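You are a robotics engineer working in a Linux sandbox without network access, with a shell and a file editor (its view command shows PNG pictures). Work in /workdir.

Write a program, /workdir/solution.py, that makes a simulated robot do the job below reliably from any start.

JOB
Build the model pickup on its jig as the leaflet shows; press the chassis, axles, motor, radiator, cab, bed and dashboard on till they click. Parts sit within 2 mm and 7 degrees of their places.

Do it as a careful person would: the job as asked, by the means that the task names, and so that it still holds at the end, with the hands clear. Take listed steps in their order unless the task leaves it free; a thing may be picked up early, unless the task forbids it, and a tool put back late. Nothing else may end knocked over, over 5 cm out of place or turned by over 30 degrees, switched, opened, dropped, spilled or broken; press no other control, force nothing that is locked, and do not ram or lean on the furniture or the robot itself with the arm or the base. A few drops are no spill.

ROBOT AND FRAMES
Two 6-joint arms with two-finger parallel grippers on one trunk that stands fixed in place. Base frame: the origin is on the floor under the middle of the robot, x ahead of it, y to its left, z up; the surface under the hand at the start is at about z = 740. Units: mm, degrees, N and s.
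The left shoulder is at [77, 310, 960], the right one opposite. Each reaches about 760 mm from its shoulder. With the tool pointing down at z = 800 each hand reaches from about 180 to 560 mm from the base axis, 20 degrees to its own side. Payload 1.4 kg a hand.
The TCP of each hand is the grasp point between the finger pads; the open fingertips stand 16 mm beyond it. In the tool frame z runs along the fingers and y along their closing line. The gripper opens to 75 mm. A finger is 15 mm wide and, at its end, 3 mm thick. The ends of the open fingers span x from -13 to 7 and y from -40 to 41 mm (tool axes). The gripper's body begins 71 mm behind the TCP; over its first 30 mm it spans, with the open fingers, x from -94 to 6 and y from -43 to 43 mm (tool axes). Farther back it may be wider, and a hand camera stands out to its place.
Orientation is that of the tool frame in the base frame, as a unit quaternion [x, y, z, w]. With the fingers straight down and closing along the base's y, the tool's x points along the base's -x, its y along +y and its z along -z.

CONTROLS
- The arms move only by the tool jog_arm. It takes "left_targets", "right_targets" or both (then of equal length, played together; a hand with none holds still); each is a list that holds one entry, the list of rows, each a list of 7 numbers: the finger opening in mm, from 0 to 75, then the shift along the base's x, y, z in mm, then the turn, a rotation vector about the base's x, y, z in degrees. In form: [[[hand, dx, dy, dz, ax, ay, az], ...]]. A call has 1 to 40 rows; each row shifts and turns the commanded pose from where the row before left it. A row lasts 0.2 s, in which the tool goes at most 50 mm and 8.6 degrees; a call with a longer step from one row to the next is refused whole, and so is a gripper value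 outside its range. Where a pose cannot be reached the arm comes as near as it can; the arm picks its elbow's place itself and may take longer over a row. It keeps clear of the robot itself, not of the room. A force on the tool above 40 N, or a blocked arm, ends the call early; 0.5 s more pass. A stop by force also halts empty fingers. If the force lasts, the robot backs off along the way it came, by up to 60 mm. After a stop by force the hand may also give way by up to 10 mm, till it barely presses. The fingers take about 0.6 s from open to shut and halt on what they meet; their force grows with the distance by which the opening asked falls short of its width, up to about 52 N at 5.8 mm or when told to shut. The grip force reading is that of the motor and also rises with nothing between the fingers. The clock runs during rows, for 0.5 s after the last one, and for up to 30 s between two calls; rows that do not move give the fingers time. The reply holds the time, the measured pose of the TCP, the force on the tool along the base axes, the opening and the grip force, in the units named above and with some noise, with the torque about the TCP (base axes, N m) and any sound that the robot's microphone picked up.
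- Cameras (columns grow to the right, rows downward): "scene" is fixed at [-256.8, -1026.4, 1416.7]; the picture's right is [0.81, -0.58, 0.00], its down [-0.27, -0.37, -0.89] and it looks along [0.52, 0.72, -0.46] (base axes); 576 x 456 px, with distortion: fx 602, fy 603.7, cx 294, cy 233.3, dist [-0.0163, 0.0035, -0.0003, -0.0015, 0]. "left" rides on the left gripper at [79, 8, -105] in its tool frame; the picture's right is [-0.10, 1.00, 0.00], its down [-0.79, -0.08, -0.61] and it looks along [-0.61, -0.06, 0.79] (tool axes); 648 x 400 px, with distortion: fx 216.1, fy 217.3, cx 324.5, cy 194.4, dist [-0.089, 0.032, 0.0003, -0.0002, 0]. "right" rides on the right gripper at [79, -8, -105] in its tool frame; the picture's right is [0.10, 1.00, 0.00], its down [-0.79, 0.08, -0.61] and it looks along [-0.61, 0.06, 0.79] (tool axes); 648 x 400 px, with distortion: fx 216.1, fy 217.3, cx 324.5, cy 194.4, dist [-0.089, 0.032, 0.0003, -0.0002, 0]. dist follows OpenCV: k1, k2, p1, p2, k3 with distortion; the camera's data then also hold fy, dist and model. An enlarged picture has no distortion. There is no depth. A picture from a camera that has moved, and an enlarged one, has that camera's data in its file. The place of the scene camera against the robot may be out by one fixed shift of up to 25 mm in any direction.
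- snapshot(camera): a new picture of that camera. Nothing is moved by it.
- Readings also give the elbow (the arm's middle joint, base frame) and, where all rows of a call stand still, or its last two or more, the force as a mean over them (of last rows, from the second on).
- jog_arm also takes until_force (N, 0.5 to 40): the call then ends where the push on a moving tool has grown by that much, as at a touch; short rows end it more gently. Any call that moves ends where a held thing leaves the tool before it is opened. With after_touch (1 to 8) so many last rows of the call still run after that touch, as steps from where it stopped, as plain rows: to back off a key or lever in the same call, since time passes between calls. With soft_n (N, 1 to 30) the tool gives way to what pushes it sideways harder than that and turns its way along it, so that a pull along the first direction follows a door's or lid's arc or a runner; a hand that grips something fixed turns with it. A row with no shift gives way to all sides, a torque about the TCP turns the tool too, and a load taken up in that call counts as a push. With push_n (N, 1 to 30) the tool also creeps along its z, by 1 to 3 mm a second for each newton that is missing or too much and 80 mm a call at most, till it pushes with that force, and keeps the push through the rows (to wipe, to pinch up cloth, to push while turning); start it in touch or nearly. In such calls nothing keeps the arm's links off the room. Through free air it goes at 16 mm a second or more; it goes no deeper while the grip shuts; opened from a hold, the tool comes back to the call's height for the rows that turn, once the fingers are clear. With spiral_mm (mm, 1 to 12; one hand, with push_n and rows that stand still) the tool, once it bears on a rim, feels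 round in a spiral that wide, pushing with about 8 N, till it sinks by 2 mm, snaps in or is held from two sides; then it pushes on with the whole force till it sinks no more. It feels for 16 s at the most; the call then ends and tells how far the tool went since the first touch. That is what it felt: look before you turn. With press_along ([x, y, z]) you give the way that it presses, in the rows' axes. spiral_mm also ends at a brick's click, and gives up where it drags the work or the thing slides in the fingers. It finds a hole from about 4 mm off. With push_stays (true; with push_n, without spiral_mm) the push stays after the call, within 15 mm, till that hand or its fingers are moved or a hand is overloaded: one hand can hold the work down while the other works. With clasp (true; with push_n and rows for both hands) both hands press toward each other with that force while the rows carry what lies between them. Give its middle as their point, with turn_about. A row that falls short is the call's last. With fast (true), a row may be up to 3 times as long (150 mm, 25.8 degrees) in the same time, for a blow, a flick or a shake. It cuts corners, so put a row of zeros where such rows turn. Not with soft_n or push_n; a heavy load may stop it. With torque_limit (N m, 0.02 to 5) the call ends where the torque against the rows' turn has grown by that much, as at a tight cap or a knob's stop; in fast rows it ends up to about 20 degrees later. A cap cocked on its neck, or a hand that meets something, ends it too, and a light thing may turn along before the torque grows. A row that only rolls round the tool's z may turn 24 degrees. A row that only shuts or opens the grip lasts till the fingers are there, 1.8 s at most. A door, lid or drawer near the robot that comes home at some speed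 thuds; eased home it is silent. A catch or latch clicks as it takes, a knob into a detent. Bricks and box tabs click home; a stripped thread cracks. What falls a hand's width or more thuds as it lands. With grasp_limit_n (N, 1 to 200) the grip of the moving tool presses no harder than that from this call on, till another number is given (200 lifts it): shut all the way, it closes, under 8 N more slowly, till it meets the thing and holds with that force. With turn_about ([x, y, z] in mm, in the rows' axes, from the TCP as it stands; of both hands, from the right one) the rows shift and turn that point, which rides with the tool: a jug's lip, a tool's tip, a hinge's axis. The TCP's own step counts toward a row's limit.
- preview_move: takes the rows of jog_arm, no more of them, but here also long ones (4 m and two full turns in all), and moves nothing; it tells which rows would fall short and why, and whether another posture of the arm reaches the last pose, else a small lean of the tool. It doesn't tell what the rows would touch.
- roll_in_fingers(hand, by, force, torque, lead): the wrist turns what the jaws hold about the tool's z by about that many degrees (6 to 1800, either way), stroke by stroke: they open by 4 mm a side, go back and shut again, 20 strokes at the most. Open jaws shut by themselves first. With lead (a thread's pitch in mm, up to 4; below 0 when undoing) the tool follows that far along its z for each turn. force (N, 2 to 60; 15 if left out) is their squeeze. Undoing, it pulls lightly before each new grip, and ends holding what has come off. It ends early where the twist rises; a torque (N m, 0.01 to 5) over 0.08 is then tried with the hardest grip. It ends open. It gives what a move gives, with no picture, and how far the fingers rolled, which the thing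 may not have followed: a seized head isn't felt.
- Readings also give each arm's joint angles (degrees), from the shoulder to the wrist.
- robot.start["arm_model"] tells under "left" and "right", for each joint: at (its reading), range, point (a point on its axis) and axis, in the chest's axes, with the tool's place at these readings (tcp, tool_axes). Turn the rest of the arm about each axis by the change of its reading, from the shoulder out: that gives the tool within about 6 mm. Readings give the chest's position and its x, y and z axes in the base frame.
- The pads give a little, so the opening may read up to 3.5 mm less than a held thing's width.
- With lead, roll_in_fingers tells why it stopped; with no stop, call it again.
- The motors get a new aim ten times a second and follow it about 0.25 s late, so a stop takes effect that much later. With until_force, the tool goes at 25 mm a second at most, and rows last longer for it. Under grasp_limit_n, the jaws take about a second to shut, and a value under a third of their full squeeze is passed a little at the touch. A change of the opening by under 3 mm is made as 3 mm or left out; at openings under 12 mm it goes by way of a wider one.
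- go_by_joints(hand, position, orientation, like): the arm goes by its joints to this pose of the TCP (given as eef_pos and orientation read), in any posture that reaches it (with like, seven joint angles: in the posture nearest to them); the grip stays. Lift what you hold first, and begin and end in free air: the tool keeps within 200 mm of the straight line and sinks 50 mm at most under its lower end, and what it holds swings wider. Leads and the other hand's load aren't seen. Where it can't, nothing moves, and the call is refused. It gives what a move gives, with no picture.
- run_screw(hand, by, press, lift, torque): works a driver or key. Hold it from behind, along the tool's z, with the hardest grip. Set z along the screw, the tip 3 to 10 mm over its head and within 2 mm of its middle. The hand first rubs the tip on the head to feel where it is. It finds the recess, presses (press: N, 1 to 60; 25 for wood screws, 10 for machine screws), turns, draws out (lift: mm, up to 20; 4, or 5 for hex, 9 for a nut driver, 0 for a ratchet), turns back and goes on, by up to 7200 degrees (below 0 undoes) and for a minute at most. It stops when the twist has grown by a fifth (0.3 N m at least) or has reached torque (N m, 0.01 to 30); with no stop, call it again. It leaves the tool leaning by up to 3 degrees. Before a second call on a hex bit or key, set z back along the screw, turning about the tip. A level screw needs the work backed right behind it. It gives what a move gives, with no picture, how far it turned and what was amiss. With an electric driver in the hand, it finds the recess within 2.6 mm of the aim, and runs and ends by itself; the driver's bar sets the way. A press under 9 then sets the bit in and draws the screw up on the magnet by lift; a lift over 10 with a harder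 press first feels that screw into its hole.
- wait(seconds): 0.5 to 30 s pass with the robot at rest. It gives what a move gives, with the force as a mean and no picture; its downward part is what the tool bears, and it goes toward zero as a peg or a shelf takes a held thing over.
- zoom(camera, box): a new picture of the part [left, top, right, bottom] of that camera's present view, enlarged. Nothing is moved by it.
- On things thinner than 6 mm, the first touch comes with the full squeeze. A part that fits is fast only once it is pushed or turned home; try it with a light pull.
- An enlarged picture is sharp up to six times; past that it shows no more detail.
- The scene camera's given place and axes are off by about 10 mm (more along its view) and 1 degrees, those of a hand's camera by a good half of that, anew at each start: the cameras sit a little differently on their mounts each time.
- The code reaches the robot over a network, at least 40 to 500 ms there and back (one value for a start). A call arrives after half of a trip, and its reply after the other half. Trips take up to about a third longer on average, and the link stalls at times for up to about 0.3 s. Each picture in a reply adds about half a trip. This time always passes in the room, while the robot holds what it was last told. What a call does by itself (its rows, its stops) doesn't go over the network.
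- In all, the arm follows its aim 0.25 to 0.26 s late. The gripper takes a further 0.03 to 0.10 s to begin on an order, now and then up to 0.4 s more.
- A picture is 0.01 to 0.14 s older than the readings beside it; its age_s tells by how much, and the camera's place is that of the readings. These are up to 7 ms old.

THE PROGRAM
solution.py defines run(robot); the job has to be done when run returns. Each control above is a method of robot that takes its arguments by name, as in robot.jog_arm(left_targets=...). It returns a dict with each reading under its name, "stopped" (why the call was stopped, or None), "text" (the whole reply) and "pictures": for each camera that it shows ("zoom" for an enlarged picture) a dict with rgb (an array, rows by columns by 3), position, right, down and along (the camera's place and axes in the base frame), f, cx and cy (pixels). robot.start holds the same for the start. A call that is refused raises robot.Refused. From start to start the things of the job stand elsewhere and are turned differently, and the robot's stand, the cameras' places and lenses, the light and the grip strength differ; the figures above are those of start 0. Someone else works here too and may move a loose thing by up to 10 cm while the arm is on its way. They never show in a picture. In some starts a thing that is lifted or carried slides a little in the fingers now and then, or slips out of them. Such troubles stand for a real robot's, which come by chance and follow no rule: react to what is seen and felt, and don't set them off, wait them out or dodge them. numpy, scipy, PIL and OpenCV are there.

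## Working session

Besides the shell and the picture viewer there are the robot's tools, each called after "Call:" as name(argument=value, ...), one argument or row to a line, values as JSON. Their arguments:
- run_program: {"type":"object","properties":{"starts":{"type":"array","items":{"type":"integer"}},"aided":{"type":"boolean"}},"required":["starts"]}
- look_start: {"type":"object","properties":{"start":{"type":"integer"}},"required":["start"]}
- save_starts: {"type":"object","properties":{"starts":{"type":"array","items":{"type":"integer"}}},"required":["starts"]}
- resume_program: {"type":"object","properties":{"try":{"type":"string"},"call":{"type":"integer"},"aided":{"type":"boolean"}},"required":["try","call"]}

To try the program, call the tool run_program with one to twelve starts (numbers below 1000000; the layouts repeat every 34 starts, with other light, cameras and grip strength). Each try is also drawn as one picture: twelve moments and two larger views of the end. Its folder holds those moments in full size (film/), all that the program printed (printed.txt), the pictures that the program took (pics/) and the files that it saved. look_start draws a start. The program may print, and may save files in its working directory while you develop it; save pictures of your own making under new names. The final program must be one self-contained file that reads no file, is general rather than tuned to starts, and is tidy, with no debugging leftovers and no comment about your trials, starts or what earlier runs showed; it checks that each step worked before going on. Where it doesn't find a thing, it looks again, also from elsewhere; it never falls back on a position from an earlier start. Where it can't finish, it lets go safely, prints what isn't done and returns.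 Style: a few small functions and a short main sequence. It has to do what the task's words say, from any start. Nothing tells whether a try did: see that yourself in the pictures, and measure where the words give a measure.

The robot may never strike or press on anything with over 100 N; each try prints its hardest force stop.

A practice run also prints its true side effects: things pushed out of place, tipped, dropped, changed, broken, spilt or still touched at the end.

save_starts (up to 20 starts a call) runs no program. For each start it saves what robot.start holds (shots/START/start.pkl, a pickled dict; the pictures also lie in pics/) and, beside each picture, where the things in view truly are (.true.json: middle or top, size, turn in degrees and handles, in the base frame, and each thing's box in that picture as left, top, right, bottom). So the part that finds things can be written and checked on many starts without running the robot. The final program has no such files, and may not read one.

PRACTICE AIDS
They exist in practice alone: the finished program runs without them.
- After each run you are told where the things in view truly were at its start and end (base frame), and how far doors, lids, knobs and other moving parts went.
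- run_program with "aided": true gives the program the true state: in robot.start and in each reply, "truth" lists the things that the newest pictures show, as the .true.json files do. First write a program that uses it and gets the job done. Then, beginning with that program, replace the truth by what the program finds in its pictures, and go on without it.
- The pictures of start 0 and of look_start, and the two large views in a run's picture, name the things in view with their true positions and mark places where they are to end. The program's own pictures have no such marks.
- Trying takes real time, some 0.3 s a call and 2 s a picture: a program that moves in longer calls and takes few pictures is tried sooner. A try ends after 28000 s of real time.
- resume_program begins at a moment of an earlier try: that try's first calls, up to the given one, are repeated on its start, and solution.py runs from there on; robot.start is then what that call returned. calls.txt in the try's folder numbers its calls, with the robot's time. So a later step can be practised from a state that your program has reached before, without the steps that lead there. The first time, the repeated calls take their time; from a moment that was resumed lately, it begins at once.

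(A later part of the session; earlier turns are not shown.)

Call:
run_program(
  starts=[26,27,28,29,30,31],
)

```text
start 26: the program ran to its end; ended at 2531 s after 1700 calls; force stops 0; side effects: none; picture: runs/059_start26/film.png
truly, at the start (base frame, mm): chrome truck bumper middle [275.0, 22.0, 750.0], turned 8.0 degrees; whitewall wheel middle [434.0, 261.0, 773.0], turned -90.0 degrees; whitewall wheel middle [480.0, 261.0, 773.0], turned -90.0 degrees; chrome truck bumper middle [297.0, 141.0, 754.0], turned -174.0 degrees; whitewall wheel middle [526.0, 261.0, 773.0], turned -90.0 degrees; whitewall wheel middle [572.0, 261.0, 773.0], turned -90.0 degrees; tan bucket seat middle [411.0, -283.0, 763.0], turned -112.0 degrees; tan bucket seat middle [427.0, -21.0, 763.0], turned -175.0 degrees; chrome windshield middle [305.0, -235.0, 761.0], turned 128.0 degrees; chrome roll bar middle [442.0, -377.0, 769.0], turned -154.0 degrees; white fuel tank middle [363.0, -392.0, 760.0], turned -15.0 degrees; black chassis middle [373.0, -40.0, 754.0], turned -90.0 degrees; gray axle middle [351.0, 221.0, 751.0], turned 11.0 degrees; gray axle middle [596.0, -1.0, 751.0], turned -2.0 degrees; yellow truck motor middle [445.0, 127.0, 765.0], turned 70.0 degrees; chrome radiator shell middle [318.0, 60.0, 753.0], turned 170.0 degrees
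truly, at the end (base frame, mm): chrome truck bumper middle [503.0, -158.0, 796.0], turned 91.0 degrees; whitewall wheel middle [461.0, -128.0, 793.0], turned -89.0 degrees; whitewall wheel middle [459.0, 58.0, 793.0], turned -89.0 degrees; chrome truck bumper middle [503.0, 79.0, 796.0], turned -90.0 degrees; whitewall wheel middle [545.0, 59.0, 793.0], turned -90.0 degrees; whitewall wheel middle [546.0, -127.0, 793.0], turned -89.0 degrees; tan bucket seat middle [516.0, -69.0, 815.0], turned -91.0 degrees; tan bucket seat middle [490.0, -68.0, 815.0], turned -91.0 degrees; chrome windshield middle [503.0, -28.0, 842.0], turned 90.0 degrees; chrome roll bar middle [503.0, -101.0, 828.0], turned 90.0 degrees; white fuel tank middle [503.0, -130.0, 818.0], turned -90.0 degrees; black chassis middle [503.0, -40.0, 786.0], turned -90.0 degrees; gray axle middle [503.0, -128.0, 793.0], turned -89.0 degrees; gray axle middle [503.0, 58.0, 793.0], turned -90.0 degrees; yellow truck motor middle [503.0, 7.0, 807.0], turned -89.0 degrees; chrome radiator shell middle [503.0, 41.0, 809.0], turned -90.0 degrees
axle: the fingers find no way to take it
wheel: the hand has met something
The pickup is built.

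start 27: the program ran to its end; ended at 2550 s after 2169 calls; force stops 0; side effects: none; picture: runs/059_start27/film.png
truly, at the start (base frame, mm): chrome truck bumper middle [321.0, 262.0, 754.0], turned 26.0 degrees; whitewall wheel middle [434.0, 211.0, 773.0], turned -90.0 degrees; whitewall wheel middle [480.0, 211.0, 773.0], turned -90.0 degrees; chrome truck bumper middle [356.0, 75.0, 754.0], turned -84.0 degrees; whitewall wheel middle [526.0, 211.0, 773.0], turned -90.0 degrees; whitewall wheel middle [572.0, 211.0, 773.0], turned -90.0 degrees; tan bucket seat middle [276.0, -277.0, 760.0], turned -180.0 degrees; tan bucket seat middle [476.0, -224.0, 763.0], turned 38.0 degrees; chrome windshield middle [408.0, -359.0, 761.0], turned -61.0 degrees; chrome roll bar middle [407.0, -416.0, 769.0], turned 32.0 degrees; white fuel tank middle [337.0, -443.0, 760.0], turned 132.0 degrees; black chassis middle [373.0, -90.0, 754.0], turned -90.0 degrees; gray axle middle [543.0, 85.0, 751.0], turned -90.0 degrees; gray axle middle [543.0, 137.0, 751.0], turned -90.0 degrees; yellow truck motor middle [296.0, -45.0, 765.0], turned -176.0 degrees; chrome radiator shell middle [305.0, 133.0, 753.0], turned -158.0 degrees
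truly, at the end (base frame, mm): chrome truck bumper middle [503.0, -208.0, 796.0], turned 90.0 degrees; whitewall wheel middle [461.0, -178.0, 793.0], turned -90.0 degrees; whitewall wheel middle [461.0, 8.0, 793.0], turned -90.0 degrees; chrome truck bumper middle [503.0, 29.0, 796.0], turned -90.0 degrees; whitewall wheel middle [546.0, 8.0, 793.0], turned -90.0 degrees; whitewall wheel middle [546.0, -178.0, 793.0], turned -90.0 degrees; tan bucket seat middle [517.0, -119.0, 815.0], turned -90.0 degrees; tan bucket seat middle [489.0, -119.0, 815.0], turned -90.0 degrees; chrome windshield middle [503.0, -79.0, 842.0], turned 90.0 degrees; chrome roll bar middle [504.0, -151.0, 828.0], turned -90.0 degrees; white fuel tank middle [503.0, -180.0, 818.0], turned 90.0 degrees; black chassis middle [503.0, -90.0, 786.0], turned -90.0 degrees; gray axle middle [503.0, 8.0, 793.0], turned -89.0 degrees; gray axle middle [503.0, -178.0, 793.0], turned 90.0 degrees; yellow truck motor middle [503.0, -43.0, 807.0], turned -89.0 degrees; chrome radiator shell middle [503.0, -9.0, 809.0], turned -89.0 degrees
radiator: the radiator slipped out of the fingers
bed: the hand has met something
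The pickup is built.

start 28: the program ran to its end; ended at 1989 s after 1420 calls; force stops 0; side effects: none; picture: runs/059_start28/film.png
truly, at the start (base frame, mm): chrome truck bumper middle [670.0, 279.0, 752.0], turned -73.0 degrees; whitewall wheel middle [434.0, 211.0, 773.0], turned -90.0 degrees; whitewall wheel middle [480.0, 211.0, 773.0], turned -90.0 degrees; chrome truck bumper middle [322.0, 161.0, 754.0], turned -74.0 degrees; whitewall wheel middle [526.0, 211.0, 773.0], turned -90.0 degrees; whitewall wheel middle [572.0, 211.0, 773.0], turned -90.0 degrees; tan bucket seat middle [595.0, -129.0, 763.0], turned -7.0 degrees; tan bucket seat middle [302.0, -308.0, 763.0], turned 29.0 degrees; chrome windshield middle [423.0, -282.0, 761.0], turned -167.0 degrees; chrome roll bar middle [289.0, -376.0, 769.0], turned -167.0 degrees; white fuel tank middle [297.0, -445.0, 760.0], turned 177.0 degrees; black chassis middle [357.0, -54.0, 754.0], turned -105.0 degrees; gray axle middle [562.0, 60.0, 751.0], turned 124.0 degrees; gray axle middle [543.0, 137.0, 751.0], turned -90.0 degrees; yellow truck motor middle [433.0, 105.0, 765.0], turned -90.0 degrees; chrome radiator shell middle [348.0, 105.0, 766.0], turned -90.0 degrees
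truly, at the end (base frame, mm): chrome truck bumper middle [670.0, 279.0, 752.0], turned -73.0 degrees; whitewall wheel middle [461.0, -178.0, 793.0], turned -90.0 degrees; whitewall wheel middle [460.0, 8.0, 793.0], turned -89.0 degrees; chrome truck bumper middle [503.0, 29.0, 796.0], turned -90.0 degrees; whitewall wheel middle [545.0, 8.0, 793.0], turned -90.0 degrees; whitewall wheel middle [546.0, -178.0, 793.0], turned 90.0 degrees; tan bucket seat middle [517.0, -119.0, 815.0], turned -90.0 degrees; tan bucket seat middle [490.0, -119.0, 815.0], turned -90.0 degrees; chrome windshield middle [503.0, -79.0, 842.0], turned -90.0 degrees; chrome roll bar middle [503.0, -151.0, 828.0], turned 90.0 degrees; white fuel tank middle [503.0, -180.0, 818.0], turned 90.0 degrees; black chassis middle [503.0, -90.0, 786.0], turned -90.0 degrees; gray axle middle [503.0, 8.0, 793.0], turned -90.0 degrees; yellow truck motor middle [503.0, -43.0, 807.0], turned -89.0 degrees; chrome radiator shell middle [503.0, -9.0, 809.0], turned -90.0 degrees; red truck cab middle [503.0, -103.0, 805.0], turned -90.0 degrees
bumper: the fingers find no way to take it
bumper: the fingers find no way to take it
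bumper: the fingers find no way to take it
bumper: the fingers find no way to take it
Not built in: bumper.

start 29: the program ran to its end; ended at 2109 s after 1582 calls; force stops 0; side effects: none; picture: runs/059_start29/film.png
truly, at the start (base frame, mm): chrome truck bumper middle [440.0, 230.0, 748.0], turned 97.0 degrees; whitewall wheel middle [484.0, 161.0, 773.0], turned -90.0 degrees; whitewall wheel middle [530.0, 161.0, 773.0], turned -90.0 degrees; chrome truck bumper middle [345.0, -82.0, 754.0], turned 128.0 degrees; whitewall wheel middle [576.0, 161.0, 773.0], turned -90.0 degrees; whitewall wheel middle [622.0, 161.0, 773.0], turned -90.0 degrees; tan bucket seat middle [403.0, -404.0, 763.0], turned 152.0 degrees; tan bucket seat middle [358.0, -154.0, 763.0], turned 132.0 degrees; chrome windshield middle [641.0, -232.0, 761.0], turned -12.0 degrees; chrome roll bar middle [428.0, -480.0, 769.0], turned 139.0 degrees; white fuel tank middle [692.0, -462.0, 760.0], turned 89.0 degrees; black chassis middle [423.0, -140.0, 754.0], turned -90.0 degrees; gray axle middle [485.0, -184.0, 751.0], turned -9.0 degrees; gray axle middle [610.0, 20.0, 751.0], turned 104.0 degrees; yellow truck motor middle [443.0, 29.0, 765.0], turned -59.0 degrees; chrome radiator shell middle [356.0, 52.0, 753.0], turned -92.0 degrees
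truly, at the end (base frame, mm): chrome truck bumper middle [553.0, -258.0, 796.0], turned 89.0 degrees; whitewall wheel middle [511.0, -228.0, 793.0], turned -90.0 degrees; whitewall wheel middle [511.0, -42.0, 793.0], turned -90.0 degrees; chrome truck bumper middle [553.0, -21.0, 796.0], turned -90.0 degrees; whitewall wheel middle [596.0, -228.0, 793.0], turned -90.0 degrees; tan bucket seat middle [566.0, -169.0, 815.0], turned -90.0 degrees; tan bucket seat middle [540.0, -169.0, 815.0], turned -90.0 degrees; chrome windshield middle [554.0, -129.0, 842.0], turned -90.0 degrees; chrome roll bar middle [553.0, -201.0, 828.0], turned 90.0 degrees; white fuel tank middle [554.0, -230.0, 818.0], turned 90.0 degrees; black chassis middle [553.0, -140.0, 786.0], turned -90.0 degrees; gray axle middle [553.0, -228.0, 793.0], turned -90.0 degrees; gray axle middle [553.0, -42.0, 793.0], turned 90.0 degrees; yellow truck motor middle [553.0, -93.0, 807.0], turned -90.0 degrees; chrome radiator shell middle [553.0, -59.0, 809.0], turned -89.0 degrees; red truck cab middle [553.0, -153.0, 805.0], turned -90.0 degrees
radiator: it has not stayed as it was set down
The pickup is built.

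start 30: the program ran to its end; ended at 2489 s after 1625 calls; force stops 0; side effects: none; picture: runs/059_start30/film.png
truly, at the start (base frame, mm): chrome truck bumper middle [320.0, 256.0, 748.0], turned 1.0 degrees; whitewall wheel middle [484.0, 261.0, 773.0], turned -90.0 degrees; whitewall wheel middle [530.0, 261.0, 773.0], turned -90.0 degrees; chrome truck bumper middle [422.0, 123.0, 754.0], turned -143.0 degrees; whitewall wheel middle [576.0, 261.0, 773.0], turned -90.0 degrees; whitewall wheel middle [622.0, 261.0, 773.0], turned -90.0 degrees; tan bucket seat middle [439.0, 29.0, 763.0], turned -40.0 degrees; tan bucket seat middle [397.0, -195.0, 763.0], turned 55.0 degrees; chrome windshield middle [333.0, -191.0, 761.0], turned 144.0 degrees; chrome roll bar middle [449.0, -328.0, 769.0], turned 32.0 degrees; white fuel tank middle [434.0, -407.0, 758.0], turned 50.0 degrees; black chassis middle [358.0, -3.0, 754.0], turned -92.0 degrees; gray axle middle [403.0, 203.0, 751.0], turned -78.0 degrees; gray axle middle [593.0, 187.0, 751.0], turned -90.0 degrees; yellow truck motor middle [500.0, 166.0, 765.0], turned 171.0 degrees; chrome radiator shell middle [625.0, -42.0, 753.0], turned 10.0 degrees
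truly, at the end (base frame, mm): chrome truck bumper middle [554.0, -158.0, 796.0], turned 90.0 degrees; whitewall wheel middle [512.0, -128.0, 793.0], turned -90.0 degrees; whitewall wheel middle [510.0, 58.0, 793.0], turned -89.0 degrees; chrome truck bumper middle [553.0, 79.0, 796.0], turned -90.0 degrees; whitewall wheel middle [595.0, 58.0, 793.0], turned -90.0 degrees; whitewall wheel middle [596.0, -128.0, 793.0], turned 90.0 degrees; tan bucket seat middle [540.0, -69.0, 815.0], turned -91.0 degrees; tan bucket seat middle [567.0, -69.0, 815.0], turned -90.0 degrees; chrome windshield middle [553.0, -29.0, 842.0], turned 91.0 degrees; chrome roll bar middle [554.0, -101.0, 828.0], turned -89.0 degrees; white fuel tank middle [554.0, -130.0, 818.0], turned -90.0 degrees; black chassis middle [553.0, -40.0, 786.0], turned -90.0 degrees; gray axle middle [554.0, -128.0, 793.0], turned -90.0 degrees; gray axle middle [553.0, 58.0, 793.0], turned -90.0 degrees; yellow truck motor middle [553.0, 7.0, 807.0], turned -89.0 degrees; chrome radiator shell middle [553.0, 41.0, 809.0], turned -90.0 degrees
The pickup is built.

start 31: the program ran to its end; ended at 2776 s after 1572 calls; force stops 0; side effects: none; picture: runs/059_start31/film.png
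truly, at the start (base frame, mm): chrome truck bumper middle [415.0, 333.0, 752.0], turned -128.0 degrees; whitewall wheel middle [384.0, 261.0, 773.0], turned -90.0 degrees; whitewall wheel middle [430.0, 261.0, 773.0], turned -90.0 degrees; chrome truck bumper middle [434.0, 91.0, 754.0], turned 103.0 degrees; whitewall wheel middle [476.0, 261.0, 773.0], turned -90.0 degrees; whitewall wheel middle [522.0, 261.0, 773.0], turned -90.0 degrees; tan bucket seat middle [311.0, -270.0, 763.0], turned -166.0 degrees; tan bucket seat middle [413.0, -186.0, 763.0], turned -46.0 degrees; chrome windshield middle [243.0, -230.0, 761.0], turned 2.0 degrees; chrome roll bar middle [275.0, -382.0, 769.0], turned -178.0 degrees; white fuel tank middle [302.0, -322.0, 760.0], turned 155.0 degrees; black chassis middle [323.0, -40.0, 754.0], turned -90.0 degrees; gray axle middle [293.0, 111.0, 751.0], turned 88.0 degrees; gray axle middle [283.0, 169.0, 751.0], turned -101.0 degrees; yellow truck motor middle [520.0, 164.0, 765.0], turned -101.0 degrees; chrome radiator shell middle [237.0, -65.0, 753.0], turned 155.0 degrees
truly, at the end (base frame, mm): chrome truck bumper middle [453.0, -159.0, 796.0], turned 90.0 degrees; whitewall wheel middle [410.0, -128.0, 793.0], turned -91.0 degrees; whitewall wheel middle [411.0, 58.0, 793.0], turned -90.0 degrees; chrome truck bumper middle [453.0, 78.0, 796.0], turned -90.0 degrees; whitewall wheel middle [495.0, 58.0, 793.0], turned -90.0 degrees; whitewall wheel middle [495.0, -128.0, 793.0], turned -90.0 degrees; tan bucket seat middle [466.0, -69.0, 815.0], turned -90.0 degrees; tan bucket seat middle [440.0, -69.0, 815.0], turned -91.0 degrees; chrome windshield middle [453.0, -29.0, 842.0], turned -90.0 degrees; chrome roll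 bar middle [453.0, -101.0, 828.0], turned -90.0 degrees; white fuel tank middle [453.0, -130.0, 818.0], turned -90.0 degrees; black chassis middle [453.0, -40.0, 786.0], turned -90.0 degrees; gray axle middle [453.0, 58.0, 793.0], turned 90.0 degrees; yellow truck motor middle [453.0, 7.0, 807.0], turned -90.0 degrees; chrome radiator shell middle [453.0, 41.0, 809.0], turned -89.0 degrees; red truck cab middle [453.0, -53.0, 805.0], turned -90.0 degrees
radiator: it has slid in the fingers
The pickup is built.
```

```bash
cd /workdir && for s in 26 27 28 29 31; do echo == $s; grep "MISHAP\|NONE\|not home\|NUDGE\|REVIEW\|PUSH IN\|END\|!!" runs/059_start$s/log.txt | cut -c1-180; done; grep -A14 "^REVIEW call" runs/059_start26/log.txt | grep "inspect\|height_in" | cut -c1-150; grep -A400 "^REVIEW call" runs/059_start26/log.txt | grep "inspect.*wheel" | cut -c1-150
```

```text
== 26
  plan axle NONE 5.4s
  plan axle NONE 3.6s
  plan axle NONE 3.9s
  plan axle NONE 4.0s
  aside axle NONE
  NUDGE axle right 75/36 [ 0.5  0.4 -0.8] [311.6 -26.6  19.5] [-8.7 49.2  0. ] 0s
  plan axle NONE 4.4s
  plan axle NONE 4.5s
  plan axle NONE 4.0s
  plan axle NONE 3.7s
  aside axle NONE
  NUDGE axle right 75/36 [ 0.5  0.4 -0.8] [303.4 -17.1  19.4] [-8.7 49.2  0. ] 0s
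  plan axle NONE 4.3s
  plan axle NONE 3.9s
  plan axle NONE 3.3s
  plan axle NONE 3.1s
  aside axle NONE
  NUDGE axle right -75/20 [ 0.3  0.1 -0.9] [276.3 -14.3  19. ] [ 8.7 49.2  0. ] 0s
  plan axle NONE 4.2s
  plan axle NONE 3.6s
  plan axle NONE 3.5s
  plan axle NONE 3.4s
  aside axle NONE
  NUDGE axle left 60/20 [ 0.3 -0.2 -0.9] [300.1 133.7  19. ] [ -8.7 -49.2   0. ] 0s
  plan axle NONE 3.4s
  plan axle NONE 3.1s
  plan axle NONE 3.3s
  plan axle NONE 3.2s
  aside axle NONE
  NUDGE axle left 60/20 [ 0.3 -0.2 -0.9] [302.8 124.4  18.2] [ -8.7 -49.2   0. ] 0s
  plan axle NONE 6.7s
  plan axle NONE 6.2s
  plan axle NONE 4.9s
  plan axle NONE 3.7s
  aside axle NONE
  MISHAP 401 the fingers find no way to take it ['make_room', 'nudge', 'plan_nudge']
  plan axle NONE 4.3s
  plan axle NONE 3.7s
  plan axle NONE 3.8s
  plan axle NONE 3.7s
  aside axle NONE
  NUDGE axle left 30/28 [ 0.4 -0.1 -0.9] [301.   31.9  20.3] [-8.7 49.2  0. ] 1s
  MISHAP 721 the hand has met something ['locate', 'inspect', 'look_closely', 'go_and_look', 'travel']
  !! 1334 jog_arm new stopped in row 3 (right hand): the arm was blocked; the commanded pose is now the measured one
  not home bed
REVIEW call 1597
REVIEWED []
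END call 1700 clock 2531 real 1661 cpu 373 MB 658
== 27
  !! 864 jog_arm new stopped in row 23 (right hand): the held thing left the tool; the commanded pose is now the measured one
  MISHAP 864 the radiator slipped out of the fingers ['carry', 'set_down', 'travel', 'through', 'play']
  !! 1428 jog_arm new stopped in row 3 (right hand): the arm was blocked; the commanded pose is now the measured one
  MISHAP 1438 the hand has met something ['is_home', 'height_in', 'inspect', 'look_closely', 'go_and_look', 'travel']
  not home bed
REVIEW call 1741
  not home wheel
  PUSH IN left 0/20 (60, 60) 5s
  not home wheel
  PUSH IN right 0/30 (60, 60) 7s
REVIEWED []
END call 2169 clock 2550 real 1849 cpu 364 MB 842
== 28
  not home bed
  plan bumper NONE 12.5s
  aside bumper NONE
  MISHAP 1371 the fingers find no way to take it ['make_room', 'nudge', 'plan_nudge']
  plan bumper NONE 12.8s
  aside bumper NONE
  MISHAP 1387 the fingers find no way to take it ['make_room', 'nudge', 'plan_nudge']
  plan bumper NONE 10.6s
  aside bumper NONE
  MISHAP 1403 the fingers find no way to take it ['make_room', 'nudge', 'plan_nudge']
  plan bumper NONE 9.2s
  aside bumper NONE
  MISHAP 1419 the fingers find no way to take it ['make_room', 'nudge', 'plan_nudge']
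END call 1420 clock 1988 real 1360 cpu 267 MB 832
== 29
  MISHAP 772 it has not stayed as it was set down ['carry']
  !! 940 jog_arm new stopped in row 5 (right hand): the arm was blocked; the commanded pose is now the measured one
  not home cab
REVIEW call 1474
REVIEWED []
END call 1582 clock 2108 real 1405 cpu 226 MB 654
== 31
  MISHAP 787 it has slid in the fingers ['carry', 'mount']
  !! 1104 jog_arm new stopped in row 3 (right hand): the arm was blocked; the commanded pose is now the measured one
  not home bed
REVIEW call 1451
REVIEWED []
END call 1572 clock 2776 real 1627 cpu 261 MB 660
  inspect 164 wheel True q0.70 [171.   98.2  47.1] up1.00 ASKEW [-1.   0.4 -0.4  2.3 -0.2  0.4] 3 views 16s 
    fit 166 height_in q0.81 [ 0.1  0.2 -0.1 -0.3  0.1 -0.2] 
  inspect 167 wheel True q0.77 [173.4 -88.2  47.2] up1.00 ASKEW [-0.4 -0.2 -0.3 -0.1  0.7  0.2] 3 views 13s 
    fit 169 height_in qnan [ 0.5  0.2 -0.   0.1  0.  -0.2] 
  inspect 170 wheel True q0.76 [257.8 -87.3  47.4] up1.00 ASKEW [ 0.1  0.3 -0.1 -4.7  0.2 -0.4] 3 views 12s 
    fit 172 height_in q0.75 [-0.5 -0.2 -0.3 -1.6 -0.1 -0.6] 
    fit 174 height_in q0.76 [-0.5 -0.3 -0.  -0.3  0.2  0.2] 
  inspect 164 wheel True q0.70 [171.   98.2  47.1] up1.00 ASKEW [-1.   0.4 -0.4  2.3 -0.2  0.4] 3 views 16s 
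  inspect 167 wheel True q0.77 [173.4 -88.2  47.2] up1.00 ASKEW [-0.4 -0.2 -0.3 -0.1  0.7  0.2] 3 views 13s 
  inspect 170 wheel True q0.76 [257.8 -87.3  47.4] up1.00 ASKEW [ 0.1  0.3 -0.1 -4.7  0.2 -0.4] 3 views 12s 
```

```bash
cd /workdir && for s in 26 27; do echo == $s; grep -B9 "MISHAP.*met" runs/059_start$s/log.txt | cut -c1-200; done; grep -v "straight\|creep" runs/059_start28/log.txt | tail -22 | cut -c1-200
```

```text
== 26
    fit 46 push_home q0.84 [-0.6 -0.3 -0.2  0.2  0.3 -0.6] 
      straight let_go across 1.9 along -6.3 (plain 3.3 -5.2)
    fit 47 see_truck q0.69 [ 0.2  0.2  0.   0.  -0.  -0.2] at slot [-0.   0.3] 
    fit 48 height_in q0.82 [-0.6 -0.3 -0.1 -0.   0.1 -0.1] 
STEP 6 wheel call 719 clock 1170 real 820
      straight travel across 2.6 along -1.8 (plain 0.4 -0.1)
      715 grip rows 1 dt 1.9 aim [46.  63.2 48.6 40.3 94.9 46.3] lead [-0.36  0.16 -0.17 -0.49  0.04  0.23] off [-4.4 -0.7 -0.2] F [-1.9  1.1  0.8]
      716 let_go rows 5 dt 1.7 aim [46.4 56.7 53.8 41.7 95.1 46.6] lead [ 0.02 -0.39 -0.58  0.73  0.28  0.52] off [-0.8  0.4 -6.1] F [ 1.2 -1.9 -0.4]
      720 travel rows 16 dt 5.2 aim [ 4.6 60.4 43.1 59.2 95.7 17.1] lead [ 0.   -1.85 -0.24 -0.04  0.25  0.02] off [ -5.1  -0.3 -17.7] F [14.9 -1.1 -0.1]
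  MISHAP 721 the hand has met something ['locate', 'inspect', 'look_closely', 'go_and_look', 'travel']
== 27
    push push_home 1429 F0:9.5/3(0.7,-0.1) F7:0.9/5(0.9,-0.5) F10:0.3/10(1.0,-0.9) F15:0.0/15(0.8,-1.6) F20:0.1/21(0.6,-2.1) F25:-0.1/25(0.2,-3.4) F30:-1.5/30(-1.4,-4.3) F34:0.2/3(0.7,-1.6) F0:0.4/4(0
    fit 145 push_home q0.76 [ 0.1 -0.1  1.6  0.2  0.6  0.3] 
      straight let_go across 3.7 along -12.2 (plain 4.5 -15.3)
    fit 146 see_truck q0.71 [ 0.3  0.2 -0.   0.  -0.  -0. ] at slot [0.3 0.2] 
    fit 147 height_in q0.76 [ 0.  -0.1  1.9  0.1  0.1  0.3] 
      straight travel across 5.0 along -18.1 (plain 5.3 -18.2)
      1433 let_go rows 5 dt 1.6 aim [12.6 58.2 44.  77.6 90.5 12.3] lead [ 0.1  -0.86 -2.06  1.52 -0.6   0.25] off [ -3.1  -3.5 -15.2] F [-1.4 -1.2 -0.2]
      1437 travel rows 5 dt 2.2 aim [16.1 45.3 63.5 58.1 97.8 30.4] lead [ 0.32 -1.43 -1.19  0.77 -0.    0.49] off [ -3.8  -4.2 -16.7] F [8.6 2.3 0.2]
      1438 travel rows 4 dt 1.3 aim [15.8 46.1 56.7 65.9 97.8 29.8] lead [ 0.15 -0.62 -3.    2.05 -0.18  0.15] off [ -4.3  -3.2 -18.2] F [ 0.   0.  -1.2]
  MISHAP 1438 the hand has met something ['is_home', 'height_in', 'inspect', 'look_closely', 'go_and_look', 'travel']
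    push push_home 1347 F0:4.2/1(-0.7,0.1) F5:-0.0/3(-0.9,0.5) F10:-0.9/11(-1.9,0.6) F0:-0.4/1(0.0,-0.2) eased -0.4
    fit 146 push_home q0.75 [ 0.   0.2 -0.1  0.1 -0.2  0. ] 
    fit 147 see_truck q0.70 [-0.1  0.3  0.  -0.  -0.   0.3] at slot [-0.7  0.3] 
    fit 148 height_in q0.77 [-0.2  0.3  0.2 -0.1 -0.  -0.6] 
STEP 18 bumper call 1354 clock 1869 real 1256
  inspect 149 bumper True q0.67 [382.2 368.6   6.2] up0.95 ASKEW [-0.2 -0.3  1.3 -1.  -1.   0.4] 2 views 13s UNSURE
  plan bumper NONE 12.5s
  aside bumper NONE
  MISHAP 1371 the fingers find no way to take it ['make_room', 'nudge', 'plan_nudge']
  inspect 150 bumper True q0.73 [382.9 368.2   5.8] up0.95 ASKEW [ 0.6 -0.4 -0.4 -0.1  0.3 -0.3] 2 views 10s 
  plan bumper NONE 12.8s
  aside bumper NONE
  MISHAP 1387 the fingers find no way to take it ['make_room', 'nudge', 'plan_nudge']
  inspect 151 bumper True q0.74 [382.7 368.1   5.7] up0.95 ASKEW [-0.1 -0.1 -0.  -0.2 -0.1  0. ] 2 views 10s 
  plan bumper NONE 10.6s
  aside bumper NONE
  MISHAP 1403 the fingers find no way to take it ['make_room', 'nudge', 'plan_nudge']
  inspect 152 bumper True q0.67 [384.4 369.1   1.4] up0.95 ASKEW [ 1.7  1.  -4.3  0.2 -0.4  0.2] 2 views 11s UNSURE
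  plan bumper NONE 9.2s
  aside bumper NONE
  MISHAP 1419 the fingers find no way to take it ['make_room', 'nudge', 'plan_nudge']
END call 1420 clock 1988 real 1360 cpu 267 MB 832
```

```bash
cd /workdir && ls runs | tail -3 && wc -l src/*.py
```

```text
059_start29
059_start30
059_start31
   128 src/01_geometry.py
   180 src/02_views.py
   192 src/03_shapes.py
   125 src/04_parts.py
   292 src/05_arm.py
   132 src/06_fitting.py
   122 src/07_kinds.py
   249 src/08_bench.py
   275 src/09_finding.py
    92 src/09b_tumbled.py
    86 src/10_survey.py
   314 src/11_planning.py
   536 src/12_handling.py
  2723 total
```

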